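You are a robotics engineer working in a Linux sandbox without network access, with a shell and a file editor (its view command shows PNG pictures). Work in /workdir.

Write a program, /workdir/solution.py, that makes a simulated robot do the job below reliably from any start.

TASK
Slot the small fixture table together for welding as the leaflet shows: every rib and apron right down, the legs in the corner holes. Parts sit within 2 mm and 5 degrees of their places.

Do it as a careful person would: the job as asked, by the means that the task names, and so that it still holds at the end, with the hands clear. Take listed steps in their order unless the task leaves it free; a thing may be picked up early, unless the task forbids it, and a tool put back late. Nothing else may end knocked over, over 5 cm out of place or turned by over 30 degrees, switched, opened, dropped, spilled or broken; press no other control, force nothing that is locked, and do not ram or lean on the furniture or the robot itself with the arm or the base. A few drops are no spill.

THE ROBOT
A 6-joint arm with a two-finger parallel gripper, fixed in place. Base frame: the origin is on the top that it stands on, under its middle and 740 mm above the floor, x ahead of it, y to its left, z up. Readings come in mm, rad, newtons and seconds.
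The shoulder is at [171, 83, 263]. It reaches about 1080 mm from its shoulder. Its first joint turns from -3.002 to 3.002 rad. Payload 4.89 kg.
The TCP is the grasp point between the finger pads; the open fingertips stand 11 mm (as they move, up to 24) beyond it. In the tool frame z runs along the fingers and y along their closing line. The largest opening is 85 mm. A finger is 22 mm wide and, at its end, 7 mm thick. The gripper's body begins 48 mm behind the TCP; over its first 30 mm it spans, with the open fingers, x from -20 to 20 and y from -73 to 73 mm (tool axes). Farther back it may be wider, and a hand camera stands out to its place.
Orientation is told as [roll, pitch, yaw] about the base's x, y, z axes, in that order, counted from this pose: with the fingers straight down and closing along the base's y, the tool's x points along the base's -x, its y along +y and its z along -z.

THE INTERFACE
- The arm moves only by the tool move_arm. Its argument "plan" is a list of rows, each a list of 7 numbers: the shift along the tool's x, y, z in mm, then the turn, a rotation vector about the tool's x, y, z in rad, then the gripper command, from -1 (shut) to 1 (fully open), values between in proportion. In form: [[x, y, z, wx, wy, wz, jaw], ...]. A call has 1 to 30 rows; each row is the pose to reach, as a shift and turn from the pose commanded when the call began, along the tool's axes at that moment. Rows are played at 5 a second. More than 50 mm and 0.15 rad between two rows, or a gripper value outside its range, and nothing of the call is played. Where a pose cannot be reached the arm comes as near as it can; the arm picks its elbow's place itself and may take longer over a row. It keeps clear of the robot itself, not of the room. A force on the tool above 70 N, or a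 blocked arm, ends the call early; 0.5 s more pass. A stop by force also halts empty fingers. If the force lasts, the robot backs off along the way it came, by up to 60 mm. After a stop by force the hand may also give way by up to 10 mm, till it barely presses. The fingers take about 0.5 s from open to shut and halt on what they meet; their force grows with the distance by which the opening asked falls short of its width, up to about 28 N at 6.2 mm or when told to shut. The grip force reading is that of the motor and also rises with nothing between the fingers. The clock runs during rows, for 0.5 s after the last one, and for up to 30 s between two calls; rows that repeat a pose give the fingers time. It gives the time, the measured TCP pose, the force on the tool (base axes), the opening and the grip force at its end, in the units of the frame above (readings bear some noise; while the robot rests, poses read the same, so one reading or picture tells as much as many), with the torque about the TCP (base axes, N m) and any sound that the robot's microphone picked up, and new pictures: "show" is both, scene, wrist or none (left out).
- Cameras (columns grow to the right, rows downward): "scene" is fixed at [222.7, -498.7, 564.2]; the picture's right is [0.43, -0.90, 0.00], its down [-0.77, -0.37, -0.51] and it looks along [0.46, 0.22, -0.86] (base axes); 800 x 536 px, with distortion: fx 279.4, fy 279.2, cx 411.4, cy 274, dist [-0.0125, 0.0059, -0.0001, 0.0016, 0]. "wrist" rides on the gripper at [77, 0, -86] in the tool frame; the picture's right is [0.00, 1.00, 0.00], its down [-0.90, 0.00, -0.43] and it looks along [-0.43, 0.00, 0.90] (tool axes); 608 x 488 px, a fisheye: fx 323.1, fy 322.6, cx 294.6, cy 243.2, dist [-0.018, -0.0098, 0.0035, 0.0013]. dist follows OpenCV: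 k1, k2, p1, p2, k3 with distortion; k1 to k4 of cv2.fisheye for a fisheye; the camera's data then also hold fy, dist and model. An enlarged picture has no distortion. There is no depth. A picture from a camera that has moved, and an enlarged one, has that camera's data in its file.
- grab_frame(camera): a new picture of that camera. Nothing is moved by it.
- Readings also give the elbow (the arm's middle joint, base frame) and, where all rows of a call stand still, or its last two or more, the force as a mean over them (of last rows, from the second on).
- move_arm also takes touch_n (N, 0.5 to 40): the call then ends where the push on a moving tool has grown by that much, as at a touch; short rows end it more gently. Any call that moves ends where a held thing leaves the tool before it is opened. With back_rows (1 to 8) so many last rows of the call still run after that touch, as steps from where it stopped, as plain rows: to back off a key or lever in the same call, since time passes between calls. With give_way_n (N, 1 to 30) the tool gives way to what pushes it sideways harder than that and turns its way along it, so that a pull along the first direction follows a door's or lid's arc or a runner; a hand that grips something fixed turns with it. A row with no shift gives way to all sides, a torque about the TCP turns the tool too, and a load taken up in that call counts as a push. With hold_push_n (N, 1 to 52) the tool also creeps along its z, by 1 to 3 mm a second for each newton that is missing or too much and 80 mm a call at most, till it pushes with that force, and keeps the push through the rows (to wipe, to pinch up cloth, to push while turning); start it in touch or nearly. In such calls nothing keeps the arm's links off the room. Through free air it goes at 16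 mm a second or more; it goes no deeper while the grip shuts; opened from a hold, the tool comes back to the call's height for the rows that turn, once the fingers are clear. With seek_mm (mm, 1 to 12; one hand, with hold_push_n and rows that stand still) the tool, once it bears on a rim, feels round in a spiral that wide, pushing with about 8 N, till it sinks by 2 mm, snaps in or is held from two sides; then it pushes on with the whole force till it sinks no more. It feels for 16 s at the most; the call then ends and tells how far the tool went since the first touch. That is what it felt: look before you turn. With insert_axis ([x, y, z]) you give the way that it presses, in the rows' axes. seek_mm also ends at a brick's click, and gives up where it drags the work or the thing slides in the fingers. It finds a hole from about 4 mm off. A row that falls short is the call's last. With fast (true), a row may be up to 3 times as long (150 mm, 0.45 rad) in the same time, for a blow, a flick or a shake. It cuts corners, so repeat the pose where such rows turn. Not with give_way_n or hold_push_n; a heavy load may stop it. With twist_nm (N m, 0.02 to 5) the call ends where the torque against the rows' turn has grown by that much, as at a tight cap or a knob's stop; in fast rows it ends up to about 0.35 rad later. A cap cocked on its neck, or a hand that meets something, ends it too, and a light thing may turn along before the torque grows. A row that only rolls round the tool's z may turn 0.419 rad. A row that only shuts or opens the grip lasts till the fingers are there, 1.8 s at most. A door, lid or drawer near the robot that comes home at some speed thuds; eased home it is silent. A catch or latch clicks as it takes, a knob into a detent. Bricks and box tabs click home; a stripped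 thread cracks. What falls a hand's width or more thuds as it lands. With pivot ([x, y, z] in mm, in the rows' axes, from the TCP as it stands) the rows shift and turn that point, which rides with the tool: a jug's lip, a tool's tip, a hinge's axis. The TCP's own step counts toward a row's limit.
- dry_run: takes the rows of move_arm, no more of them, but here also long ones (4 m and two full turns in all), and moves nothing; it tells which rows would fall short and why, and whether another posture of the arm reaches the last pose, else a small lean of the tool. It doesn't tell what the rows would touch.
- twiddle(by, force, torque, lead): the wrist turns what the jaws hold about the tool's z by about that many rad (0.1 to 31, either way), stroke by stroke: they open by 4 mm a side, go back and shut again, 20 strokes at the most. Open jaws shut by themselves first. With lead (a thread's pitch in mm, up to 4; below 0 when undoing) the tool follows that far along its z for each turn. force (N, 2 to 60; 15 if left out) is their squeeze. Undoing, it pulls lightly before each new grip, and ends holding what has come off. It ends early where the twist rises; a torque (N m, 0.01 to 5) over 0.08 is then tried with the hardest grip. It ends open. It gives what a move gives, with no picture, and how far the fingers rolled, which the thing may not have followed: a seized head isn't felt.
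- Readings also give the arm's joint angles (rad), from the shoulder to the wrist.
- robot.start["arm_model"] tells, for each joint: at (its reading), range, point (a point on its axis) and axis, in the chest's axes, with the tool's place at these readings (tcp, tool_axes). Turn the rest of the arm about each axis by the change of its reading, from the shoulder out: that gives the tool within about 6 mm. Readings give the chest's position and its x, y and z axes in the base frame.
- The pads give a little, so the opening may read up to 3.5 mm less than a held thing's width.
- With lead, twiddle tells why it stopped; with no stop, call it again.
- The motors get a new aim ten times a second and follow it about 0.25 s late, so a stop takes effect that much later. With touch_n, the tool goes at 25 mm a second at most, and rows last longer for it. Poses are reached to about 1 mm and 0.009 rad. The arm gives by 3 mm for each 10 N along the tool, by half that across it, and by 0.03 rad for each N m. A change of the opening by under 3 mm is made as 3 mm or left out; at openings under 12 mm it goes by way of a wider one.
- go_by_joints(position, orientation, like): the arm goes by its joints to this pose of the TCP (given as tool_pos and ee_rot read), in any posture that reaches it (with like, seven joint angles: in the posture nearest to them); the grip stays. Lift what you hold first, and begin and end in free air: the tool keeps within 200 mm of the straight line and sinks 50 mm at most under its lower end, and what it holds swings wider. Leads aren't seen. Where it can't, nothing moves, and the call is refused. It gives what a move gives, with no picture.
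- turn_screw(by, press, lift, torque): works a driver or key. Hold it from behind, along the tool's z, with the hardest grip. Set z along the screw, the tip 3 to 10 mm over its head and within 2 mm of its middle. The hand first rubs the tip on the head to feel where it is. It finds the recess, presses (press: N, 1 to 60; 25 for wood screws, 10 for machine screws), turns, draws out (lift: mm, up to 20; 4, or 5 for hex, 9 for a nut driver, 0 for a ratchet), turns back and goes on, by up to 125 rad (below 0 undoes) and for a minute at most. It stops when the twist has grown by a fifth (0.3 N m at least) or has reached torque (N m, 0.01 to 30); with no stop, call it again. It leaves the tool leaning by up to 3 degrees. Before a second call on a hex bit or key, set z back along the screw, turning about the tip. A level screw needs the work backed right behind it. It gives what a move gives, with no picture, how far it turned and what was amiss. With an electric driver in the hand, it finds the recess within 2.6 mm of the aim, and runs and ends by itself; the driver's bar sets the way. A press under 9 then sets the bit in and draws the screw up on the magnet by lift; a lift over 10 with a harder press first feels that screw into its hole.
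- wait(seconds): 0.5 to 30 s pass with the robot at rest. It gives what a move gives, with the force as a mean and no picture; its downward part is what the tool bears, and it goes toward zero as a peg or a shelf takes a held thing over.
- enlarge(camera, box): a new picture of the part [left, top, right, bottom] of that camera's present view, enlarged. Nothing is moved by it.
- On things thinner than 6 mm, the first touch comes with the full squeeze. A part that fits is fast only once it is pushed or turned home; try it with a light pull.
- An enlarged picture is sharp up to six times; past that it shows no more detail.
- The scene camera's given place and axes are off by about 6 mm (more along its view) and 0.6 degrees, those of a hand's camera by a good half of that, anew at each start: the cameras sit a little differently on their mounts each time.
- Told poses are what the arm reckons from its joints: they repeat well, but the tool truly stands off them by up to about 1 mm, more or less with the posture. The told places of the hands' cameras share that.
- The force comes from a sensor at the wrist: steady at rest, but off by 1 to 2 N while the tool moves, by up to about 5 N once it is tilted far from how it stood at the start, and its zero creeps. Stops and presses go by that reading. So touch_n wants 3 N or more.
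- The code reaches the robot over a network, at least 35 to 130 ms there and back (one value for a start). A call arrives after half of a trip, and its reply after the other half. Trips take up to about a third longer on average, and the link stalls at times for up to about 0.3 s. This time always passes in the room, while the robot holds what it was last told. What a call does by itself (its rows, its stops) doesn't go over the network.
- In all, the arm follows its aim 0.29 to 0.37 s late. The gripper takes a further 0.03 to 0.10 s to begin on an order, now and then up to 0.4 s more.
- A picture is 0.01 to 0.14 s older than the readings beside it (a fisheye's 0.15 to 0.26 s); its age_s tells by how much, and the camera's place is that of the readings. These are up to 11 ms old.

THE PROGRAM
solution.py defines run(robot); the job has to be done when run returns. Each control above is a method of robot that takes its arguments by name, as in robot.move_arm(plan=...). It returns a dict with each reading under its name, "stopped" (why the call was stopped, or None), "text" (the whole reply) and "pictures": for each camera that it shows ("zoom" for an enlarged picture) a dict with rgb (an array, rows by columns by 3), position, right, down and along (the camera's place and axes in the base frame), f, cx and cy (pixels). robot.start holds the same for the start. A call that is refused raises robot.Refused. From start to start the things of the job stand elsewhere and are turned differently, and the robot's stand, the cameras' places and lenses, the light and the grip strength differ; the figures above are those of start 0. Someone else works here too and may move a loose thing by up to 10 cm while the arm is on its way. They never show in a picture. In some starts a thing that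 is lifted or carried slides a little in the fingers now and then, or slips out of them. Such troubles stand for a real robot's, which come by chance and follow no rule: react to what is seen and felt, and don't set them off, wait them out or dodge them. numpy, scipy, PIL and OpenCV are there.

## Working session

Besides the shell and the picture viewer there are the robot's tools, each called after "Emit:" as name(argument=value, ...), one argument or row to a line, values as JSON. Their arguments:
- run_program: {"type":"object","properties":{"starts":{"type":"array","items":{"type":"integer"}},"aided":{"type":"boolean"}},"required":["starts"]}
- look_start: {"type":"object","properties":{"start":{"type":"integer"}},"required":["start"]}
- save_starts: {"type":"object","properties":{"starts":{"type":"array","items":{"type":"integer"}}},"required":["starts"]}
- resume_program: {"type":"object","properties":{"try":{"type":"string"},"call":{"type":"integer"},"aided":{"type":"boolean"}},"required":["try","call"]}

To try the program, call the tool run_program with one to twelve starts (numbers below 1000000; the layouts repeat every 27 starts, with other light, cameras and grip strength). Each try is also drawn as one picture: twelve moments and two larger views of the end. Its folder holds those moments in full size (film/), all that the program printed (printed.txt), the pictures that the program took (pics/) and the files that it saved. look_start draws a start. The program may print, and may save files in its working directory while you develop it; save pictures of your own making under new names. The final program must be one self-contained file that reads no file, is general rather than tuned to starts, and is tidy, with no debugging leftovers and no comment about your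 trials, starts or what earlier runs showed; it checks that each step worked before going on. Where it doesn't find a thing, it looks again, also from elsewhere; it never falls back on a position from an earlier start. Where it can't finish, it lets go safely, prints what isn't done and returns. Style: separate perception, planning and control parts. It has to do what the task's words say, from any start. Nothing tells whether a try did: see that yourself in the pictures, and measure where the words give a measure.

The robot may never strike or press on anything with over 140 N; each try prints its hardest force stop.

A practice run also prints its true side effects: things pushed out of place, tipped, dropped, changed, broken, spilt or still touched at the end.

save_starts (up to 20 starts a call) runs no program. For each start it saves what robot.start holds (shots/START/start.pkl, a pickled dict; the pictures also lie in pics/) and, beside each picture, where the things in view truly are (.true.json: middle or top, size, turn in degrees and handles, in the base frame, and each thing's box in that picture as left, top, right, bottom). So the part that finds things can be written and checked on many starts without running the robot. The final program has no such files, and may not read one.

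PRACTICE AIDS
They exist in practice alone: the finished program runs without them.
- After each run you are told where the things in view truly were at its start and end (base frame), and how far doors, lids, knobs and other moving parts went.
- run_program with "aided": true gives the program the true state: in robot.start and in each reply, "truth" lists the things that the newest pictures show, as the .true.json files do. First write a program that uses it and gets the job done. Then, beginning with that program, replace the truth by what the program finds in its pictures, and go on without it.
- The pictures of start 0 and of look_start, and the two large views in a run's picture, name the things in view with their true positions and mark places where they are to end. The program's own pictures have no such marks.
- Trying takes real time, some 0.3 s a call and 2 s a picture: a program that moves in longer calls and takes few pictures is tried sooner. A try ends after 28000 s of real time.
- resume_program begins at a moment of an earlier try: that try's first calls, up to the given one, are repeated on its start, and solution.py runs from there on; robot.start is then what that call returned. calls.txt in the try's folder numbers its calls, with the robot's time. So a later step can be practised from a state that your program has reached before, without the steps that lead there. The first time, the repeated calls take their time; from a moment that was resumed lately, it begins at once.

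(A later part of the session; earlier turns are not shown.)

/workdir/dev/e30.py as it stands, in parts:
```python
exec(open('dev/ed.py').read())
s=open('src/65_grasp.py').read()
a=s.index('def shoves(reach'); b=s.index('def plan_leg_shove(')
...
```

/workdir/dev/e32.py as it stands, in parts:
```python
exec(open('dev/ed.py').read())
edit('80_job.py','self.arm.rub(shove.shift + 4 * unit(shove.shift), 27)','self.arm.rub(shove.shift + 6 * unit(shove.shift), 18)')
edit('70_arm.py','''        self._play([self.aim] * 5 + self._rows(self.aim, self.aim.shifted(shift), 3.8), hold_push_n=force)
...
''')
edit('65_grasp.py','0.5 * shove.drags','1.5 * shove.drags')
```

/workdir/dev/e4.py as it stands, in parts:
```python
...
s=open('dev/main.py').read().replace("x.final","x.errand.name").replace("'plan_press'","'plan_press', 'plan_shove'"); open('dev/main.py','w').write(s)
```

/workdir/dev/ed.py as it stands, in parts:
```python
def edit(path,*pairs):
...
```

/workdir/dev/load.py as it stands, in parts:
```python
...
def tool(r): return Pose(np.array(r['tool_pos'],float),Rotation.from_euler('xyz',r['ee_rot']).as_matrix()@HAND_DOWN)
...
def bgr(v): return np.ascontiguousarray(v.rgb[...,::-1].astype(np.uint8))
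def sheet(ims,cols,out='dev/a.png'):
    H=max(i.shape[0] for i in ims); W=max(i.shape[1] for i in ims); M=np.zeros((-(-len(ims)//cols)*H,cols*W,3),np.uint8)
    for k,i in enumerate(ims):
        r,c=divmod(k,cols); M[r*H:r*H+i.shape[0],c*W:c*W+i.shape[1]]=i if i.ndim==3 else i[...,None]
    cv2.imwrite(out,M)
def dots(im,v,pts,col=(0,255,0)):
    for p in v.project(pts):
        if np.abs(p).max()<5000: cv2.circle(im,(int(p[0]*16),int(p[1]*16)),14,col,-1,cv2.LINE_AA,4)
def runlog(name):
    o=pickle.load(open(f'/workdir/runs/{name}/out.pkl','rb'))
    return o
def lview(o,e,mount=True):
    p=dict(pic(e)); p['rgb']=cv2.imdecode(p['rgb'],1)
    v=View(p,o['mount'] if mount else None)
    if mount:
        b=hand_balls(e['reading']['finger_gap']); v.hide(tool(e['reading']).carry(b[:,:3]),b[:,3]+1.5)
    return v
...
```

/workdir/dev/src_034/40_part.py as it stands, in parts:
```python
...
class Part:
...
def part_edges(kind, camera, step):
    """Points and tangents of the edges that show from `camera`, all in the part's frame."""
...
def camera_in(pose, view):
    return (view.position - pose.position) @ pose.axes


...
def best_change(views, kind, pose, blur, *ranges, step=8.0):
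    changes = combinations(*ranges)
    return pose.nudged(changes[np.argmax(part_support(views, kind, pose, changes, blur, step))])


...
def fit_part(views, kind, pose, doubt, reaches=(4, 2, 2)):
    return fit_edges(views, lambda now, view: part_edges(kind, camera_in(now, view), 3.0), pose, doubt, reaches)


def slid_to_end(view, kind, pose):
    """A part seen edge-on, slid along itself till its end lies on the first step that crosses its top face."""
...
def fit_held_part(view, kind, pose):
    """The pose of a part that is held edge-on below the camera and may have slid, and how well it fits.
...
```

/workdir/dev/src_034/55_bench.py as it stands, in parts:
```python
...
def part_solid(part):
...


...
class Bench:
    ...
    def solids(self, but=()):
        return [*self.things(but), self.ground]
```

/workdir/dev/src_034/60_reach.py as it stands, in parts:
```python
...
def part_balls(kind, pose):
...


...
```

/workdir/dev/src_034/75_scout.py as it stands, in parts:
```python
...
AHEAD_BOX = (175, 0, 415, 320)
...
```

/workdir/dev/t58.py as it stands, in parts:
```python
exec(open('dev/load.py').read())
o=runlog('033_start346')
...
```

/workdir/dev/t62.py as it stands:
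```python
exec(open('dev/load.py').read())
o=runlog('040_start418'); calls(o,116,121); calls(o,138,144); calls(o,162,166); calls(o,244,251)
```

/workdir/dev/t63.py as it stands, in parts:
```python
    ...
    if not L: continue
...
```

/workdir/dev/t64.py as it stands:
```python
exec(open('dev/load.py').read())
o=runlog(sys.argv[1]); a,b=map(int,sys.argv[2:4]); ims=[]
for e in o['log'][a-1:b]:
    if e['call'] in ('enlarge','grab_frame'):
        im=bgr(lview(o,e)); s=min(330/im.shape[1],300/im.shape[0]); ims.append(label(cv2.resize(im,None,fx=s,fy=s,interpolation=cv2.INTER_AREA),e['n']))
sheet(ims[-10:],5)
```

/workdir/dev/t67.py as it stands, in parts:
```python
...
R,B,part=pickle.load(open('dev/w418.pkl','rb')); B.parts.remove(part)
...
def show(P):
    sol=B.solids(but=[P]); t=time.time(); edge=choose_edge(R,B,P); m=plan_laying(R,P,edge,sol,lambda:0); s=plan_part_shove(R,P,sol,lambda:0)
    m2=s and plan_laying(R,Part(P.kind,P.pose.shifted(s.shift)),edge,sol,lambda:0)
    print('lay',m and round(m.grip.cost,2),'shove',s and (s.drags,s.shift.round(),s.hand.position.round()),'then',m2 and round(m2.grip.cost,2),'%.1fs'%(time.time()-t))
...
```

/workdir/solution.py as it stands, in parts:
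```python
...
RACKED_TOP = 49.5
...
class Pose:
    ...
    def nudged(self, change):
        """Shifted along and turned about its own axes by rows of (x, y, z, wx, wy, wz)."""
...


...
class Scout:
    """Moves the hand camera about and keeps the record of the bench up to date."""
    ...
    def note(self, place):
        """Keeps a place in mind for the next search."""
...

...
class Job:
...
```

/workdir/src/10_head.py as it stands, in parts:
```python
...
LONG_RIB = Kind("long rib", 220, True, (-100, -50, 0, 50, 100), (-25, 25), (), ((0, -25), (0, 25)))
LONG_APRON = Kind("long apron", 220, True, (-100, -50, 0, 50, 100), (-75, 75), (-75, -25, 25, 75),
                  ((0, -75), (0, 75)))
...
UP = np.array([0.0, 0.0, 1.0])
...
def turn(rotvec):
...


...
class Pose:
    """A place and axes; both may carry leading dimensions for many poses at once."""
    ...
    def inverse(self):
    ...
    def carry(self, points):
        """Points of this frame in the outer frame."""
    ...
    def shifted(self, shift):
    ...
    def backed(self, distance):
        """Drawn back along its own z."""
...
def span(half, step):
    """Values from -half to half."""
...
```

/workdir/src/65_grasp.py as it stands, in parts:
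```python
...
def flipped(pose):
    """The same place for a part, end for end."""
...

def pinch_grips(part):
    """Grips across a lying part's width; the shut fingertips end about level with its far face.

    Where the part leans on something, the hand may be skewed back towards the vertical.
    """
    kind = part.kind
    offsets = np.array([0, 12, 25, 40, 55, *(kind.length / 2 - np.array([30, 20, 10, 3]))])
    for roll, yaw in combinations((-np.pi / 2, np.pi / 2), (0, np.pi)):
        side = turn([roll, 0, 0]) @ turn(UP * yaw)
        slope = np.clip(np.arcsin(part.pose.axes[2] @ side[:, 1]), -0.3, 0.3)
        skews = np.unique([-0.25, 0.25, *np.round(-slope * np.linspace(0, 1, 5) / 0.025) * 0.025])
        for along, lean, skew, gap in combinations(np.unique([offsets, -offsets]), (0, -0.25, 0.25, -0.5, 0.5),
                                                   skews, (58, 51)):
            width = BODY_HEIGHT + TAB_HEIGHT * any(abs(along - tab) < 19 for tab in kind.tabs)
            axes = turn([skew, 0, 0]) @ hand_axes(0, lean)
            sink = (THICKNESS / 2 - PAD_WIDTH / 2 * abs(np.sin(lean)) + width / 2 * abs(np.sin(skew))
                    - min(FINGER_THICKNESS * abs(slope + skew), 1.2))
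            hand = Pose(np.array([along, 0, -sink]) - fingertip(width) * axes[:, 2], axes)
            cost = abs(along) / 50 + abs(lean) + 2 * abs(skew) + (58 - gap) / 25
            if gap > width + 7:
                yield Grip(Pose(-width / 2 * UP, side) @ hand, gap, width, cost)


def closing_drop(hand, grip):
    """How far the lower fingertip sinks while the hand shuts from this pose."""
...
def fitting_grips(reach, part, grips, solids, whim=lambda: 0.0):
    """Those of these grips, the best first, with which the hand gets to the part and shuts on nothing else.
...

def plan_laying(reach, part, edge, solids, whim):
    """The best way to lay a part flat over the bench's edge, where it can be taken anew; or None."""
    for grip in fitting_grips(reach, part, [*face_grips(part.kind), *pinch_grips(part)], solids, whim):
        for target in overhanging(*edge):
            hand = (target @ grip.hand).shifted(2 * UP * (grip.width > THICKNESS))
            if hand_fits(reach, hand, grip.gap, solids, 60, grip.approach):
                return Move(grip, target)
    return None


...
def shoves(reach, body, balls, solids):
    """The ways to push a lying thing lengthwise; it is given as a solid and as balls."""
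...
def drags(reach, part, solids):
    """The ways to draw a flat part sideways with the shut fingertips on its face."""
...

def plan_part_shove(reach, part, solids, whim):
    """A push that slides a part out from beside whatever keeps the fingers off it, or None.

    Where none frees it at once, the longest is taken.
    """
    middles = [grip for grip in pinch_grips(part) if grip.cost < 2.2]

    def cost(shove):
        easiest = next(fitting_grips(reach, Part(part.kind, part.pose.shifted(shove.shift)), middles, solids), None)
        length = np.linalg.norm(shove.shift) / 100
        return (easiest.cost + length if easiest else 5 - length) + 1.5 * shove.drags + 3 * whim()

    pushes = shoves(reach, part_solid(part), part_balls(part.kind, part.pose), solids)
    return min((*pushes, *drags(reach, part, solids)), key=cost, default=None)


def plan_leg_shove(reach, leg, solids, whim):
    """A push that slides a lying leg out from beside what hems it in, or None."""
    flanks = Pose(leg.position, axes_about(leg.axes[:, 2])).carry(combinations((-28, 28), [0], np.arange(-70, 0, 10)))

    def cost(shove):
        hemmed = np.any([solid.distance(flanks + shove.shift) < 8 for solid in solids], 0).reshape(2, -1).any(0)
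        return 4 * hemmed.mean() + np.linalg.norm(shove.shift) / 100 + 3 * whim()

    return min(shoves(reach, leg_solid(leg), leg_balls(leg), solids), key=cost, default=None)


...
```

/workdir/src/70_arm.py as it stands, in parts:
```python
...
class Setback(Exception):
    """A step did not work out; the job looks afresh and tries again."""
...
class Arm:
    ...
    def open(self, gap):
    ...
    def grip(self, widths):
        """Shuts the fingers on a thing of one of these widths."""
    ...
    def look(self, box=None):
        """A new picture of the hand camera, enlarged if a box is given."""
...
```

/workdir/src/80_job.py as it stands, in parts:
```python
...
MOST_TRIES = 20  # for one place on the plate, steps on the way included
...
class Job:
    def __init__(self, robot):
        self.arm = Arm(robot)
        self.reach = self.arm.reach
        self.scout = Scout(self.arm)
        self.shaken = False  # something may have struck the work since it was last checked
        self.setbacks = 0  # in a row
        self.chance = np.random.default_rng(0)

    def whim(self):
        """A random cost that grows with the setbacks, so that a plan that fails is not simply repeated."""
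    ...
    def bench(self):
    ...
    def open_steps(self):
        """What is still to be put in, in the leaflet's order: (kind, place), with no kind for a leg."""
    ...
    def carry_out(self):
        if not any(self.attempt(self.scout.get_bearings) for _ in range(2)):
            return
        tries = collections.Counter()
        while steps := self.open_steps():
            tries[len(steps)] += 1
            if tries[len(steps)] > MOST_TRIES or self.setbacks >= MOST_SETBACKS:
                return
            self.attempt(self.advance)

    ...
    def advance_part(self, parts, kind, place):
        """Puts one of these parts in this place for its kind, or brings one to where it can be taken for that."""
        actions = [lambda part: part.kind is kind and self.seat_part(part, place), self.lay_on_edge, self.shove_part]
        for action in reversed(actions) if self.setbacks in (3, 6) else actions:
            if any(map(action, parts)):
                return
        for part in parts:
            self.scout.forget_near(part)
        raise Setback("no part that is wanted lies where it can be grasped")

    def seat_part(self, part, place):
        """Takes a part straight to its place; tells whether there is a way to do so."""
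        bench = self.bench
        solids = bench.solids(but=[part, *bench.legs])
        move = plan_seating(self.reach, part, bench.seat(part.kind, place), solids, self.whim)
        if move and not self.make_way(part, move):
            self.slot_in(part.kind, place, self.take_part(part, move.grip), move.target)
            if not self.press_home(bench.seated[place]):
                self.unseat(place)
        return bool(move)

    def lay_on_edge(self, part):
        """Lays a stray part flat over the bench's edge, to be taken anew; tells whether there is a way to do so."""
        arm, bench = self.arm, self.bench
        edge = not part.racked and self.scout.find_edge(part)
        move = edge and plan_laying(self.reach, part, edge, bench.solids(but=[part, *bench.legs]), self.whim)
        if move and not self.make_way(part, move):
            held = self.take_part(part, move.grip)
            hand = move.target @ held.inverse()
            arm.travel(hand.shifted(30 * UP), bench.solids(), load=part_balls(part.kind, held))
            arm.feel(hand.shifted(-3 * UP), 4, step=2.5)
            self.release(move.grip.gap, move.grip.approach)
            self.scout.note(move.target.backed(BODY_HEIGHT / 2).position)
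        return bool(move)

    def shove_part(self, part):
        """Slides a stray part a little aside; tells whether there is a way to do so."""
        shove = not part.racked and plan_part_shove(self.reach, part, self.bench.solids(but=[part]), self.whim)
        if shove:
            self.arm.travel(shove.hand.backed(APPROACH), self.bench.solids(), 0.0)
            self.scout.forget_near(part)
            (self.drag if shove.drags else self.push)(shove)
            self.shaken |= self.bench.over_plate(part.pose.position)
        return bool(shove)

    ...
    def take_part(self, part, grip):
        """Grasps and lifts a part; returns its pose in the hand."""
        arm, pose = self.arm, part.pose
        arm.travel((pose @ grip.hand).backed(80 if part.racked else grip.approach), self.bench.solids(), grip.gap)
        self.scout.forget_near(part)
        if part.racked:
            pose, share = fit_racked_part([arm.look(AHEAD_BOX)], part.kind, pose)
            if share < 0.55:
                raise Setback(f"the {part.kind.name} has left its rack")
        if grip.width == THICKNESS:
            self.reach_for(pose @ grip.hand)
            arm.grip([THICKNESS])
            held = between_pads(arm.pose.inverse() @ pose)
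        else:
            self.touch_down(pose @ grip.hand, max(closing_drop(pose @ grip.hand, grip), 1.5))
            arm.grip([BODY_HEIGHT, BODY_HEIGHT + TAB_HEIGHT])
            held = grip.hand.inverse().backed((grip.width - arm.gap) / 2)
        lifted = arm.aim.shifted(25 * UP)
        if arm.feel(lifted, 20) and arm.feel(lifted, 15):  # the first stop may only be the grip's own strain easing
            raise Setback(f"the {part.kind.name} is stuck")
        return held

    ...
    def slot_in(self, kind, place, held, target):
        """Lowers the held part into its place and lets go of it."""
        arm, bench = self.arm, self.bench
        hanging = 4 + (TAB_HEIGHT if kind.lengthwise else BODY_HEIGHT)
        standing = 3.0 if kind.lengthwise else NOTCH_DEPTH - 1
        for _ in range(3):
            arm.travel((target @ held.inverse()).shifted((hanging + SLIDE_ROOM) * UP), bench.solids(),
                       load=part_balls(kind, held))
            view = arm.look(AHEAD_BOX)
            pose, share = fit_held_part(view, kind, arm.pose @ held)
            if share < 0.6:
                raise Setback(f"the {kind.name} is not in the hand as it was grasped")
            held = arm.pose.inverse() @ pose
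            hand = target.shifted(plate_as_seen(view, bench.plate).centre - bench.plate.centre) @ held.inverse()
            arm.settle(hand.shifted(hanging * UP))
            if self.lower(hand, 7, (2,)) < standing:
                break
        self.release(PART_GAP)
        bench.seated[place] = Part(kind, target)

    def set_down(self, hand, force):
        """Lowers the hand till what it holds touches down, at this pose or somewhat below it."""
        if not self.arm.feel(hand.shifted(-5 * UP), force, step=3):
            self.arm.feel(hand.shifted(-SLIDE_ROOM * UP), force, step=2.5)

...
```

View /workdir/dev/a.png

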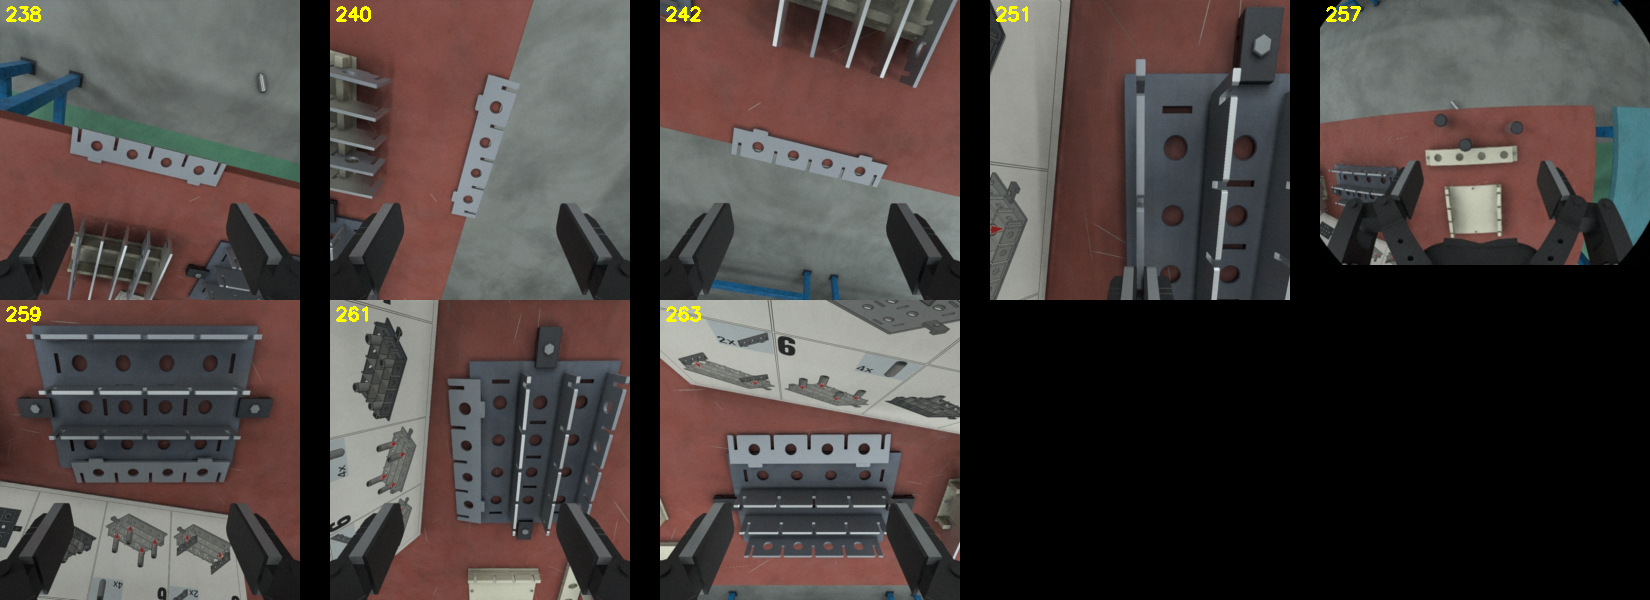

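```bash
cd /workdir; sed -n '/^def part_outline/,$p' src/40_part.py; sed -n '/^def fit_edges/,/^def /p;/^def find_edges/,/^def /p' src/20_view.py; ls dev/t5*.py dev/*held* 2>/dev/null
```

```text
def part_outline(kind, step):
    """Points along a part's outline in its middle plane, their outward normals, and a mark
    on those of the top, the bottom and the ends."""
    half, rows = kind.length / 2, []

    def line(start, end, normal, outer, least=1):
        count = max(least, round(np.hypot(*np.subtract(end, start)) / step))
        for t in (np.arange(count) + 0.5) / count:
            x, z = np.add(start, t * np.subtract(end, start))
            rows.append([x, 0, z, normal[0], 0, normal[1], outer])

    def broken_line(z, normal, gaps):
        stops = [-half, *sorted(x + side * width for x, width in gaps for side in (-1, 1)), half]
        for start, end in zip(stops[::2], stops[1::2]):
            line((start, z), (end, z), normal, True)

    notches = [(x, 4.0) for x in kind.notches]
    broken_line(0, (0, 1), notches if kind.lengthwise else [])
    broken_line(-BODY_HEIGHT, (0, -1), [(x, 10.5) for x in kind.tabs] + ([] if kind.lengthwise else notches))
    mouth = -2.0 if kind.lengthwise else 2.0 - BODY_HEIGHT
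    for side in (-1, 1):
        line((side * half, 0), (side * half, -BODY_HEIGHT), (side, 0), True, 3)
        for x in kind.notches:
            line((x + side * 2.4, mouth), (x + side * 2.4, -NOTCH_DEPTH), (-side, 0), False)
    for x in kind.tabs:
        line((x - 8, -BODY_HEIGHT - TAB_HEIGHT), (x + 8, -BODY_HEIGHT - TAB_HEIGHT), (0, -1), False)
    for x in kind.holes:
        for angle in np.arange(0.4, 2 * np.pi, np.pi / 4):
            rows.append([x + 8 * np.cos(angle), 0, 8 * np.sin(angle) - BODY_HEIGHT / 2,
                         -np.cos(angle), 0, -np.sin(angle), False])
    rows = np.array(rows)
    return rows[:, :3], rows[:, 3:6], rows[:, 6] > 0


def top_face_edges(kind, step):
    """Points and tangents round the narrow top face of a part."""
    points, normals, _ = part_outline(kind, step)
    top = points[(normals[:, 2] == 1) & (points[:, 2] == 0)]
    ends = [(x, y, 0) for x in (-kind.length / 2, kind.length / 2) for y in (-1, -0.5, 0, 0.5, 1)]
    if kind.lengthwise:
        ends += [(x + side * NOTCH_MOUTH / 2, y, 0) for x in kind.notches for side in (-1, 1) for y in (-0.8, 0, 0.8)]
    sides = np.concatenate([top + [0, side * TOP_FACE / 2, 0] for side in (-1, 1)])
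    return np.concatenate([sides, ends]), np.array([[1.0, 0, 0]] * len(sides) + [[0, 1.0, 0]] * len(ends))


def part_edges(kind, camera, step):
    """Points and tangents of the edges that show from `camera`, all in the part's frame."""
    if abs(camera[1]) < 0.15 * np.linalg.norm(camera) and camera[2] > 0:
        return top_face_edges(kind, step)
    points, normals, outer = part_outline(kind, step)
    face = np.array([0, np.sign(camera[1]) * THICKNESS / 2, 0])
    wall_shows = outer & ((unit(camera - points) * normals).sum(1) > 0.25)
    tangents = np.cross([0, 1.0, 0], normals)
    return np.concatenate([points + face, points[wall_shows] - face]), np.concatenate([tangents, tangents[wall_shows]])


def camera_in(pose, view):
    return (view.position - pose.position) @ pose.axes


def part_support(views, kind, pose, changes, blur, step=8.0):
    """Mean edge support for a part at each of the changed poses."""
    total, count, most = np.zeros(len(changes)), np.zeros(len(changes)), 0
    for view in views:
        points, tangents = part_edges(kind, camera_in(pose, view), step)
        most += len(points)
        for first in range(0, len(changes), 2000):
            batch = slice(first, first + 2000)
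            poses = pose.nudged(changes[batch])
            support, seen = edge_support(view, poses.carry(points), poses.swing(tangents), blur)
            total[batch] += support.sum(1)
            count[batch] += seen.sum(1)
    return total / np.maximum(count, 0.3 * most)


def best_change(views, kind, pose, blur, *ranges, step=8.0):
    changes = combinations(*ranges)
    return pose.nudged(changes[np.argmax(part_support(views, kind, pose, changes, blur, step))])


def fit_edges(views, edges_of, pose, doubt, reaches):
    """Fits a pose to the pictures; `doubt` is its standard deviation beforehand, in its own axes.

    `edges_of(pose, view)` gives the model's points and tangents. Returns the pose and the share
    of visible edge points that were found within a pixel.
    """
    doubt = np.asarray(doubt, float)
    change = np.zeros(6)
    for reach in reaches:
        now, matches = pose.nudged(change * doubt), []
        for view in views:
            points, tangents = edges_of(now, view)
            pixels, normals, height = find_edges(view, view.rgb, now.carry(points), now.swing(tangents), reach)
            seen = view.clear(view.project(now.carry(points)), reach + 3)
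            matches.append((view, points, (pixels, normals, np.clip(height / EDGE_CONTRAST - 0.3, 0, 1)), seen))

        def misfit(x):
            moved = pose.nudged(x * doubt)
            return np.concatenate([edge_misfit(view, moved.carry(points), found) for view, points, found, _ in matches])

        def softened(x, scale=max(0.5, reach / 4)):
            error = misfit(x) / scale
            return np.concatenate([np.sign(error) * np.sqrt(np.log1p(error ** 2)), x])

        change = least_squares(softened, change, diff_step=1e-3, max_nfev=20).x
    weight = np.concatenate([found[2] for _, _, found, _ in matches])
    visible = sum(seen.sum() for *_, seen in matches)
    return pose.nudged(change * doubt), np.sum(np.abs(misfit(change)) < weight) / max(visible, 10)


def fit_part(views, kind, pose, doubt, reaches=(4, 2, 2)):
    return fit_edges(views, lambda now, view: part_edges(kind, camera_in(now, view), 3.0), pose, doubt, reaches)


def slid_to_end(view, kind, pose):
    """A part seen edge-on, slid along itself till its end lies on the first step that crosses its top face."""
    outward = np.sign(camera_in(pose, view)[0])
    poses = pose.shifted(np.outer(outward * span(12, 0.3), pose.axes[:, 0]))
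    end = combinations([outward * kind.length / 2], span(1, 0.5), [0])
    support = edge_support(view, poses.carry(end), pose.axes[:, 1], 1.2)[0].mean(1)
    first = np.argmax((support > 0.6 * support.max()) & (support >= np.roll(support, -1)))
    return Pose(poses.position[first], pose.axes)


def fit_held_part(view, kind, pose):
    """The pose of a part that is held edge-on below the camera and may have slid, and how well it fits.

    The width of its top face tells its height only roughly, so it counts as sunk only where that is plain.
    """
    found = best_change([view], kind, pose, 1.0,
                        [0], span(2.4, 0.12), np.arange(-24, 12, 1.5), [0], [0], span(0.008, 0.002), step=2.0)
    if kind.lengthwise:
        found = best_change([view], kind, found, 1.2, span(12, 0.3), [0], span(12, 0.5), [0], [0], [0], step=4.0)
    else:
        found = slid_to_end(view, kind, found)
    found, share = fit_part([view], kind, found, (2, 1, 2, 1e-4, 0.004, 0.005))
    risen = (pose.inverse() @ found).position[2]
    if risen > -2:
        found, _ = fit_part([view], kind, found.backed(risen), (2, 1, 0.05, 1e-4, 0.004, 0.005))
    return found, share


def fit_seated_part(view, kind, seat):
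    """The pose of a part in or over its seat in a picture from the side, and how well it fits."""
    pose = best_change([view], kind, seat, 1.2, [0], [0], np.arange(-1, 30, 0.6), [0], span(0.16, 0.006), [0])
    return fit_part([view], kind, pose, (1, 0.1, 3, 0.002, 0.03, 0.001))


def find_rack(views, plate, kinds):
    """The poses of the row of parts of these two kinds that stands in its rack."""
    length, count = kinds[0].length, sum(len(kind.places) for kind in kinds)
    angle = plate.yaw + (0 if kinds[0].lengthwise else np.pi / 2)
    grid = level_grid(plate.centre, (560, 560), 1.0, RACKED_TOP, angle)[:, ::4]
    support, seen = np.sum([edge_support(view, grid, heading(angle), 0.7) for view in views], 0, float)
    edge = support / np.maximum(seen, 2)
    face = np.minimum(np.roll(edge, 2, 0), np.roll(edge, -2, 0))
    within, round_about = (ndimage.uniform_filter1d(face, int(size / 8) * 2 + 1, 1) for size in (length, length + 60))
    part = ndimage.maximum_filter1d(within - 0.5 * round_about, 3, 0)
    offsets = (np.arange(count) - (count - 1) / 2) * RACK_PITCH
    row = sum(np.roll(part, int(offset), 0) for offset in offsets)
    middle = grid[np.unravel_index(np.argmax(row), row.shape)]
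    return [Pose(middle + offset * heading(angle + np.pi / 2), turn(UP * angle)) for offset in offsets]


def fit_racked_part(views, kind, pose):
    """A racked part's pose near `pose`, and how well it fits."""
    pose = best_change(views, kind, pose, 1.0, span(12, 1), span(4, 0.4), [0], [0], [0], span(0.02, 0.01))
    return fit_part(views, kind, pose, (3, 2, 0.3, 0.004, 0.003, 0.02))


def hole_support(view, apron, pose):
    """How well a picture from the side shows an apron's holes in a part at this pose."""
    points, normals, _ = part_outline(apron, 8.0)
    rims = slice(-8 * len(apron.holes), None)
    face = points[rims] + [0, np.sign(camera_in(pose, view)[1]) * THICKNESS / 2, 0]
    support, seen = edge_support(view, pose.carry(face), pose.swing(np.cross([0, 1.0, 0], normals[rims])), 1.2)
    return support.sum() / max(seen.sum(), 8)


def find_edges(view, image, points, tangents, reach):
    """Seeks a step in `image` within `reach` pixels across each edge point.

    Returns the pixels found, the normals there and the height of each step (0 where there is
    none). In a one-channel image the side to the tangent's left has to be the brighter one.
    """
    pixels, normals = image_normals(view, points, tangents)
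    steps = np.arange(-reach - 1.5, reach + 1.51, 0.25)
    line = pixels[:, None] + steps[None, :, None] * normals[:, None]
    sideways = normals[:, None, ::-1] * [1, -1]
    profile = sum(sample(image, line + s * sideways) for s in (-1, 0, 1)) / 3
    slope = -ndimage.gaussian_filter1d(profile, 3.0, axis=1, order=1, mode="nearest") * 10
    if slope.ndim == 3:
        slope = np.sqrt((slope ** 2).mean(2))
    is_peak = (slope[:, 6:-6] >= slope[:, 5:-7]) & (slope[:, 6:-6] >= slope[:, 7:-5])
    nearness = 1 / (1 + (steps[6:-6] / reach) ** 2)
    best = 6 + np.argmax(slope[:, 6:-6] * is_peak * nearness, axis=1)
    before, peak, after = (slope[np.arange(len(best)), best + k] for k in (-1, 0, 1))
    found = (peak >= before) & (peak >= after) & view.clear(pixels, reach + 3)
    offset = steps[best] + 0.125 * (after - before) / np.maximum(2 * peak - before - after, 1e-6) * found
    return pixels + offset[:, None] * normals, normals, np.maximum(peak, 0) * found


def edge_support(view, points, tangents, blur):
dev/held.pkl
dev/t5.py
dev/t50.py
dev/t51.py
dev/t52.py
dev/t53.py
dev/t54.py
dev/t55.py
dev/t56.py
dev/t57.py
dev/t58.py
dev/t59.py
```

```bash
cd /workdir; cat dev/t58.py | head -40; cat > dev/t68.py <<'E'
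exec(open('dev/load.py').read())
o=runlog('040_start418'); ims=[]
for n,kind in ((251,LONG_APRON),(190,LONG_RIB)):
    e=o['log'][n-1]; v=lview(o,e); T=tool(e['reading'])
    c,yaw=o['plate']; z=T.position[2]
    # expected: the part level, over its seat, 4+5.5+20 above it
    seat=Pose(np.array([T.position[0],c[1],46+29.5]),turn(UP*yaw))
    best=max((fit_held_part(v,kind,s)+(s,) for s in (seat,flipped(seat))),key=lambda f:f[1]); pose,share,s=best
    print(n,(s.inverse()@pose).position,share)
    for dz in (0,-4,-8):
        f=best_change([v],kind,s.backed(-dz),1.0,span(12,.3),span(2.4,.12),[0],[0],[0],span(.008,.004),step=4.0)
        p,sh=fit_part([v],kind,f,(2,1,2,1e-4,.004,.005)); print('  ',dz,(s.inverse()@p).position,round(sh,2))
    im=bgr(v); a=im.copy(); dots(a,v,pose.carry(part_edges(kind,camera_in(pose,v),3.)[0])); w=im.shape[1]
    ims+=[im[:,w//2-130:w//2+130],a[:,w//2-130:w//2+130]]
sheet(ims,4)
E
python dev/t68.py
```

```text
exec(open('dev/load.py').read())
o=runlog('033_start346')
print(o['log'][218]['text'][:900]); print(o['log'][218]['kw']); print([t for t in o['log'][218]['truth'] if 'apron' in t['name'] and t['centre'][1]>-300])
print(np.round(o['log'][217]['joint angles'],2), o['plate'])
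cv2.imwrite('dev/a.png',bgr(at(o,215)))
251 [-6.563   0.5962 -2.9664] 0.9384615384615385
   0 [-7.7202  0.5296 -0.269 ] 0.85
   -4 [-6.5627  0.5948 -2.9633] 0.94
   -8 [-5.6086  0.6493 -5.9149] 0.85
190 [-2.6198  0.555   0.0156] 0.9411764705882353
   0 [-2.6581  0.5183  0.7898] 0.96
   -4 [-1.7014  0.5964 -2.0761] 0.86
   -8 [ 0.1799  0.317  -5.9157] 0.66
```

View /workdir/dev/a.png

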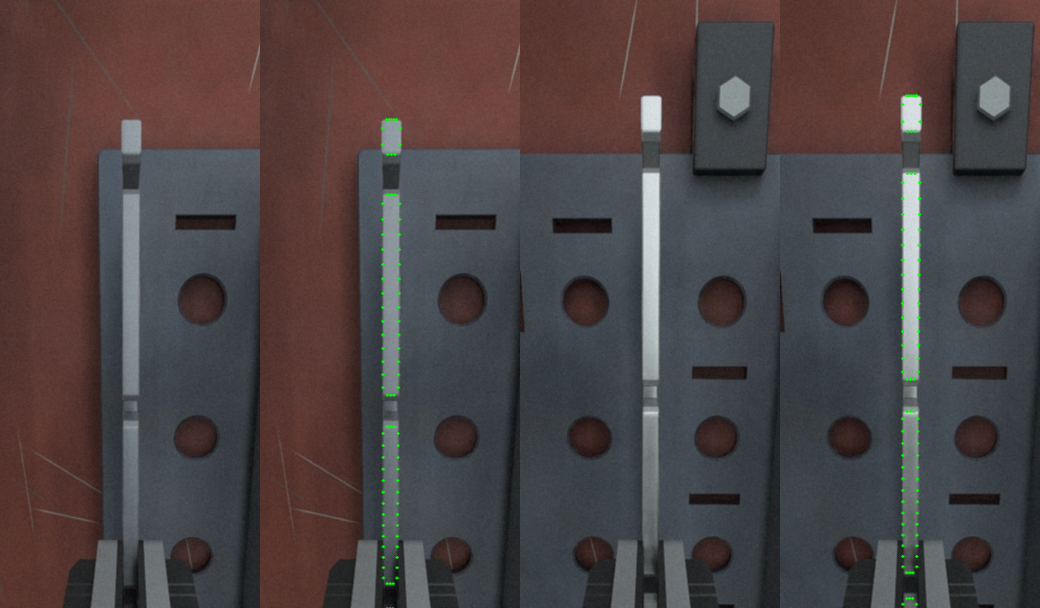

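```bash
cd /workdir; grep -l held.pkl dev/*.py; cat dev/t56.py | head -30; cat dev/t57.py | head -30; cat runs/0[23]*/trace.txt runs/040*/trace.txt | grep fit_held_part | awk '{print $(NF-1)}' | sort -n | head -30 | tr '\n' ' '; cat runs/0[23]*/trace.txt | grep -c fit_held_part
```

```text
dev/t54.py
dev/t55.py
exec(open('dev/t55.py').read().split("if __name__")[0])
ims=[]
for d in D:
    if (d['run'],d['n']) in [('019_start109',170),('021_start124',145),('013_start33',188),('017_start31',320)]:
        v=lview(d,d['e']); pose=Pose(*d['pose']); kind=K[d['kind']]; f,sh=fit_held_part(v,kind,pose)
        im=bgr(v); P,T=top_face_edges(kind,8.); tr=Pose(d['true']+22.7*pose.axes[:,2],pose.axes)
        dots(im,v,tr.carry(P),(0,255,0)); dots(im,v,f.carry(P),(0,0,255)); 
        ims.append(label(cv2.resize(im[110:400,240:370],None,fx=2.2,fy=2.2,interpolation=cv2.INTER_CUBIC),d['run'][4:]))
        g=f.shifted(((tr.position-f.position)@f.axes[:,0])*f.axes[:,0]); ch=combinations(span(12,1),[0],[0],[0],[0],[0])
        print(np.sign(camera_in(g,v)[0]),(part_support([v],kind,g,ch,1.2,1.0)*100).round().astype(int))
sheet(ims,4)
exec(open('dev/t55.py').read().split("if __name__")[0])
D=[d for d in D if K[d['kind']].lengthwise==int(sys.argv[1])]
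import warnings; warnings.simplefilter('ignore')
R=[]
for d in D:
    v=lview(d,d['e']); pose=Pose(*d['pose']); kind=K[d['kind']]; f,sh=fit_held_part(v,kind,pose); tr=d['true']; ax=pose.axes
    R.append([*((f.backed(22.7).position-tr)@ax),*((pose.backed(22.7).position-tr)@ax),sh])
r=np.array(R); print(len(r),'p90',np.percentile(np.abs(r[:,:3]),90,0).round(2),'p98',np.percentile(np.abs(r[:,:3]),98,0).round(2),'min share',np.sort(r[:,6])[:4].round(2))
for d,x in [(d,x) for d,x in zip(D,r) if abs(x[2])>4 or x[6]<0.65 or abs(x[0])>1.6][:12]: print(d['run'],d['n'],d['kind'],x.round(1))
0.49 0.62 0.70 0.73 0.74 0.74 0.75 0.76 0.78 0.78 0.78 0.80 0.80 0.81 0.82 0.82 0.82 0.84 0.84 0.85 0.85 0.85 0.85 0.85 0.85 0.85 0.85 0.85 0.85 0.85 264
```

```bash
cd /workdir; (python dev/t57.py 1 > /tmp/a1.txt & python dev/t57.py 0 > /tmp/a0.txt; wait); cat /tmp/a1.txt /tmp/a0.txt; cat > dev/e33.py <<'E'
exec(open('dev/ed.py').read())
edit('40_part.py','''    found = best_change([view], kind, pose, 1.0,
                        [0], span(2.4, 0.12), np.arange(-24, 12, 1.5), [0], [0], span(0.008, 0.002), step=2.0)
    if kind.lengthwise:
        found = best_change([view], kind, found, 1.2, span(12, 0.3), [0], span(12, 0.5), [0], [0], [0], step=4.0)
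    else:
        found = slid_to_end(view, kind, found)
    found, share = fit_part([view], kind, found, (2, 1, 2, 1e-4, 0.004, 0.005))
''','''    def fit_among(heights):
        near = best_change([view], kind, pose, 1.0, [0], span(2.4, 0.12), heights, [0], [0], span(0.008, 0.002), step=2)
        if kind.lengthwise:
            near = best_change([view], kind, near, 1.2, span(12, 0.3), [0], span(12, 0.5), [0], [0], [0], step=4)
        else:
            near = slid_to_end(view, kind, near)
        return fit_part([view], kind, near, (2, 1, 2, 1e-4, 0.004, 0.005))

    found, share = fit_among(np.arange(-24, 12, 1.5))
    if share < 0.8:
        found, share = max((found, share + 0.05), fit_among([0]), fit_among([-7]), key=lambda fit: fit[1])
''')
edit('80_job.py','''            view = arm.look(AHEAD_BOX)
            pose, share = fit_held_part(view, kind, arm.pose @ held)
            if share < 0.6:
                raise Setback(f"the {kind.name} is not in the hand as it was grasped")
            held = arm.pose.inverse() @ pose
''','''            view, held = self.look_at_held(kind, held)
''','''    def set_down(self, hand, force):''','''    def look_at_held(self, kind, held):
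        """A picture of the held part, and its pose in the hand as seen there."""
        arm = self.arm
        for again in range(3):
            if again:
                arm.move(arm.aim.shifted(15 * UP), step=8)
            view = arm.look(AHEAD_BOX)
            pose, share = fit_held_part(view, kind, arm.pose @ held)
            if share > 0.6:
                return view, arm.pose.inverse() @ pose
        raise Setback(f"the {kind.name} is not in the hand as it was grasped")

    def set_down(self, hand, force):''',
# firm pinches first
'''        actions = [lambda part: part.kind is kind and self.seat_part(part, place), self.lay_on_edge, self.shove_part]
        for action in reversed(actions) if self.setbacks in (3, 6) else actions:''',
'''        actions = [lambda part: part.kind is kind and self.seat_part(part, place),
                   functools.partial(self.lay_on_edge, firmly=True), functools.partial(self.shove_part, frees=True),
                   self.lay_on_edge, self.shove_part]
        for action in reversed(actions) if self.setbacks in (3, 6) else actions:''',
'def lay_on_edge(self, part):','def lay_on_edge(self, part, firmly=False):',
'''        move = edge and plan_laying(self.reach, part, edge, bench.solids(but=[part, *bench.legs]), self.whim)
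''','''        solids = bench.solids(but=[part, *bench.legs])
        move = edge and plan_laying(self.reach, part, edge, solids, self.whim, firmly)
''',
'def shove_part(self, part):','def shove_part(self, part, frees=False):',
'''        shove = not part.racked and plan_part_shove(self.reach, part, self.bench.solids(but=[part]), self.whim)
''','''        shove = not part.racked and plan_part_shove(self.reach, part, self.bench.solids(but=[part]), self.whim, frees)
''',
'max(closing_drop(pose @ grip.hand, grip), 1.5)','max(closing_drop(pose @ grip.hand, grip) - 0.5, 1.5)')
edit('65_grasp.py','def pinch_grips(part):','def pinch_grips(part, firmly):',
'''    Where the part leans on something, the hand may be skewed back towards the vertical.
''','''    Where the part leans on something, the hand may be skewed back towards the vertical.
    Only grips near its middle hold it `firmly`.
''',
'''    offsets = np.array([0, 12, 25, 40, 55, *(kind.length / 2 - np.array([30, 20, 10, 3]))])
''','''    offsets = np.array([0, 12, 25, 40, 55, *(() if firmly else kind.length / 2 - np.array([30, 20, 10, 3]))])
''',
'def plan_laying(reach, part, edge, solids, whim):','def plan_laying(reach, part, edge, solids, whim, firmly):',
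'*pinch_grips(part)], solids, whim)','*pinch_grips(part, firmly)], solids, whim)')
s=open('src/65_grasp.py').read()
a=s.index('def plan_part_shove('); b=s.index('def plan_leg_shove(')
s=s[:a]+'''def plan_part_shove(reach, part, solids, whim, frees):
    """A push that slides a part out from beside whatever keeps the fingers off it, or None.

    Unless it has to be one that `frees` the part at once, the longest will do.
    """
    grips = [grip for grip in pinch_grips(part, True) if grip.cost < 1.7]
    best, lowest = None, np.inf
    for shove in (*shoves(reach, part_solid(part), part_balls(part.kind, part.pose), solids),
                  *drags(reach, part, solids)):
        easiest = next(fitting_grips(reach, Part(part.kind, part.pose.shifted(shove.shift)), grips, solids), None)
        length = np.linalg.norm(shove.shift) / 100
        cost = (easiest.cost + length if easiest else 6 - length) + 1.2 * shove.drags + 3 * whim()
        if (easiest or not frees) and cost < lowest:
            best, lowest = shove, cost
    return best


'''+s[b:]
open('src/65_grasp.py','w').write(s)
E
python dev/e33.py; (python dev/t57.py 1 > /tmp/a1.txt & python dev/t57.py 0 > /tmp/a0.txt; wait); echo AFTER; cat /tmp/a1.txt /tmp/a0.txt
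```

```text
220 p90 [0.55 0.67 0.67] p98 [0.74 0.88 0.99] min share [0.71 0.72 0.72 0.73]
235 p90 [0.69 0.68 1.08] p98 [0.99 0.86 3.9 ] min share [0.74 0.78 0.8  0.81]
013_start32 168 cross rib [ 0.5  0.2  5.4 -2.1  0.6  5.4  0.9]
019_start100 128 cross rib [ 0.1  0.1  4.4 -2.5  0.6  4.4  0.9]
019_start100 149 cross rib [-0.3  0.7  4.2 -0.5  0.7 13.1  0.9]
021_start124 234 end apron [-0.  -0.5  4.5 -1.2 -2.1  4.5  1. ]
032_start325 423 end apron [ 0.6  0.   7.5  1.5 -0.6  7.5  1. ]
AFTER
220 p90 [0.55 0.67 0.67] p98 [0.74 0.88 0.99] min share [0.77 0.78 0.78 0.78]
235 p90 [0.69 0.68 1.08] p98 [0.99 0.86 3.9 ] min share [0.79 0.8  0.81 0.81]
013_start32 168 cross rib [ 0.5  0.2  5.4 -2.1  0.6  5.4  0.9]
019_start100 128 cross rib [ 0.1  0.1  4.4 -2.5  0.6  4.4  0.9]
019_start100 149 cross rib [-0.3  0.7  4.2 -0.5  0.7 13.1  0.9]
021_start124 234 end apron [-0.  -0.5  4.5 -1.2 -2.1  4.5  1. ]
032_start325 423 end apron [ 0.6  0.   7.5  1.5 -0.6  7.5  1. ]
```

```bash
cd /workdir; cat > dev/e34.py <<'E'
exec(open('dev/ed.py').read())
edit('40_part.py','''    if share < 0.8:
        found, share = max((found, share + 0.05), fit_among([0]), fit_among([-7]), key=lambda fit: fit[1])
''','''    for height in (0, -7):
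        if share < 0.8 and (other := fit_among([height]))[1] > share + 0.05:
            found, share = other
''')
edit('80_job.py','''        self.setbacks = 0  # in a row
''','''        self.setbacks = 0  # in a row
        self.tries = collections.Counter()  # by the number of open steps
''','''        tries = collections.Counter()
        while steps := self.open_steps():
            tries[len(steps)] += 1
            if tries[len(steps)] > MOST_TRIES or''','''        while steps := self.open_steps():
            self.tries[len(steps)] += 1
            if self.tries[len(steps)] > MOST_TRIES or''',
'''        actions = [lambda part: part.kind is kind and self.seat_part(part, place),
                   functools.partial(self.lay_on_edge, firmly=True), functools.partial(self.shove_part, frees=True),
                   self.lay_on_edge, self.shove_part]
''','''        choosy = self.tries[len(self.open_steps())] % 5 > 0
        actions = [lambda part: part.kind is kind and self.seat_part(part, place),
                   lambda part: self.lay_on_edge(part, firmly=True),
                   lambda part: choosy and self.shove_part(part, frees=True),
                   self.lay_on_edge, self.shove_part]
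''')
E
python dev/e34.py; cat > dev/t69.py <<'E'
exec(open('dev/load.py').read())
new=fit_held_part; s=open('dev/src_034/40_part.py').read(); exec(s[s.index('def fit_held_part'):s.index('def fit_seated_part')]); old=fit_held_part
o=runlog('040_start418'); e=o['log'][250]; v=lview(o,e); T=tool(e['reading']); c,yaw=o['plate']; rng=np.random.default_rng(0); r=[]
for k in range(24):
    p=Pose(np.array([T.position[0],c[1],75.5]),turn(UP*(yaw+np.pi*(k%2)))).nudged(rng.normal(size=6)*[.7,.5,.7,.003,.004,.003])
    r.append([f(v,LONG_APRON,p)[1] for f in (old,new)])
print(np.sort(r,0)[:6].T.round(2))
E
python dev/t69.py & sed -i 's/plan_laying(R,P,edge,sol,lambda:0)/plan_laying(R,P,edge,sol,lambda:0,True)/; s/plan_part_shove(R,P,sol,lambda:0)/plan_part_shove(R,P,sol,lambda:0,True)/; s/s.shift)),edge,sol,lambda:0)/s.shift)),edge,sol,lambda:0,True)/' dev/t67.py; python dev/t67.py | cut -c1-120; wait; cat src/*.py > /tmp/s.py; cp /tmp/s.py solution.py; python dev/lint.py; cp dev/solution_034.py solution.py; awk '$1>=620 && $1<=626' runs/040_start418/calls.txt
```

```text
[[0.47 0.83 0.85 0.85 0.85 0.94]
 [0.83 0.85 0.85 0.85 0.94 0.94]]
lay None shove (True, array([20.,  0.,  0.]), array([ 450., -490.,   30.])) then 0.0 4.5s
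lay None shove (True, array([20.,  0.,  0.]), array([ 454., -490.,   30.])) then 0.0 4.4s
lay 0.28 shove (False, array([ 0., 20.,  0.]), array([ 454., -617.,   26.])) then 0.28 1.0s
lay None shove (True, array([20.,  0.,  0.]), array([ 390., -490.,   36.])) then 0.0 4.8s
lay None shove (True, array([20.,  0.,  0.]), array([ 396., -490.,   36.])) then 0.0 4.6s
lay 0.28 shove (False, array([ 0., 20.,  0.]), array([ 400., -617.,   32.])) then 0.28 1.2s
lay None shove (True, array([20., -0., -0.]), array([ 444., -490.,   30.])) then 0.0 4.3s
lay None shove (True, array([20., -0., -0.]), array([ 449., -490.,   30.])) then 0.0 4.3s
lay None shove (True, array([20., -0., -0.]), array([ 454., -490.,   30.])) then 0.0 4.3s
lay None shove (True, array([35., -0., -0.]), array([ 384., -490.,   36.])) then 0.0 4.9s
lay None shove (True, array([20., -0., -0.]), array([ 391., -490.,   36.])) then 0.0 4.4s
lay None shove (False, array([  0., 110.,   0.]), array([ 395., -617.,   32.])) then 0.24 4.4s
lay None shove (True, array([-35.,  -0.,  -0.]), array([ 324., -502.,   36.])) then 0.0 1.7s
unused ['run']
long [] 2688
620 1698.0 s enlarge
621 1702.9 s move_arm
622 1702.9 s enlarge
623 1707.8 s move_arm
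624 1707.9 s enlarge
625 1714.2 s move_arm
626 1714.2 s enlarge
```

```bash
cd /workdir; cat > dev/short2.py <<'E'

_open = Job.open_steps
Job.open_steps = lambda self: [s for s in _open(self) if s[0] is not None and s[0].lengthwise]
Scout.search_legs = lambda self: None
_fr, _rr, _gb = find_rack, Scout.read_rack, Scout.get_bearings
def find_rack(views, plate, kinds):
    return [Pose(np.array([x, -810.5, RACKED_TOP]), turn(UP * np.pi / 2)) for x in (246, 282, 318, 354)] if kinds[0].lengthwise else _fr(views, plate, kinds)
Scout.read_rack = lambda self, kinds, poses: None if kinds[0].lengthwise else _rr(self, kinds, poses)
def al(self, views): self.bench.legs = [Pose(np.array([x, y, 81.5]), np.eye(3)) for x, y in ((499, -902), (521, -760), (472, -805))]
Scout.add_legs = al
def gb(self):
    _gb(self); b = self.bench
    for k, pl in ((LONG_RIB, (0, -25)), (LONG_RIB, (0, 25)), (LONG_APRON, (0, -75))): b.seated[pl] = Part(k, b.seat(k, pl))
    self.note(np.array([240, -500, 0.]))
Scout.get_bearings = gb
MOST_TRIES = 7
E
cat src/*.py dev/main.py dev/short2.py > solution.py
```

```text
(no output)
```

Emit:
resume_program(
  try="040_start418",
  call=624,
)

```text
start 418: the program ran to its end; ended at 1977 s after 96 calls; force stops 0; side effects: long rib on the floor; table leg on the floor; picture: runs/041_start418/film.png
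truly, at the start (base frame, mm): long rib middle [354.0, -810.0, 27.0], turned 90.0 degrees; long apron middle [318.0, -810.0, 27.0], turned 90.0 degrees; long apron middle [282.0, -810.0, 27.0], turned 90.0 degrees; long rib middle [246.0, -810.0, 27.0], turned 90.0 degrees; cross rib middle [330.0, -282.0, 27.0], turned -180.0 degrees; end apron middle [330.0, -246.0, 27.0], turned -180.0 degrees; cross rib middle [330.0, -210.0, 27.0], turned -180.0 degrees; cross rib middle [330.0, -174.0, 27.0], turned -180.0 degrees; end apron middle [330.0, -138.0, 27.0], turned -180.0 degrees; table leg middle [499.0, -902.0, 41.0], turned -30.0 degrees; table leg middle [521.0, -760.0, 41.0], turned 168.0 degrees; table leg middle [472.0, -805.0, 41.0], turned -79.0 degrees; table leg middle [384.0, -660.0, 41.0], turned -81.0 degrees; fixture table leaflet middle [96.0, -424.0, 133.0], turned 79.0 degrees
truly, at the end (base frame, mm): long rib middle [355.0, -500.0, 23.0], turned 90.0 degrees; long apron middle [255.0, -500.0, 23.0], turned -90.0 degrees; long apron middle [282.0, -810.0, 27.0], turned 90.0 degrees; long rib middle [731.0, -460.0, -738.0], turned -14.0 degrees; cross rib middle [330.0, -282.0, 27.0], turned -180.0 degrees; end apron middle [330.0, -246.0, 27.0], turned -180.0 degrees; cross rib middle [330.0, -210.0, 27.0], turned -180.0 degrees; cross rib middle [330.0, -174.0, 27.0], turned -180.0 degrees; end apron middle [330.0, -138.0, 27.0], turned 179.0 degrees; table leg middle [499.0, -902.0, 41.0], turned -30.0 degrees; table leg middle [521.0, -760.0, 41.0], turned 168.0 degrees; table leg middle [472.0, -805.0, 41.0], turned -79.0 degrees; fixture table leaflet middle [96.0, -424.0, 133.0], turned 79.0 degrees
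The table is slotted together.
```

```bash
cd /workdir; cp dev/solution_034.py solution.py; awk '$1>30' runs/041_start418/trace.txt | grep -v "choose_edge\|fit_bench_edge\|surest_leg\|plan_seating None\|fit_seated" | cut -c1-130 | head -40; python dev/t63.py | grep 041_
```

```text
  36  1793 find_stray_part (P[ 211.  -341.5    5. ], 0.47) [6.1s]
  42  1815 find_stray_part (P[ 354.5 -208.9   47. ], 0.58) [5.9s]
  48  1835 find_stray_part (P[ 495.9 -445.6    0.8], 0.92) [5.8s]
  54  1856 find_stray_part (P[ 495.5 -446.     1.7], 0.97) [5.3s]
  56  1867 plan_laying Move(cost 0.00 w40 P[ 563.7 -212.8    2. ]) [0.3s]
  77  1924 find_stray_part (P[ 564.3 -212.9    1.4], 0.86) [4.9s]
  77  1924 plan_seating Move(cost 0.46 w4 P[ 254.8 -501.6   46. ]) [0.1s]
  87  1960 fit_held_part long apron d[ 2.39 -0.73  0.01] r[0. 2. 1.] 0.94 [0.5s]
  90  1965 lower -0.50 [0.0s]
  96  1977 END
041_start418 61 take_p gap 58.4 lean 0.00 skew 0.00 low [ 505.3 -456.5    0.4] stop then 40.0
```

```bash
cd /workdir; python dev/t64.py 041_start418 1 20
```

```text
(no output)
```

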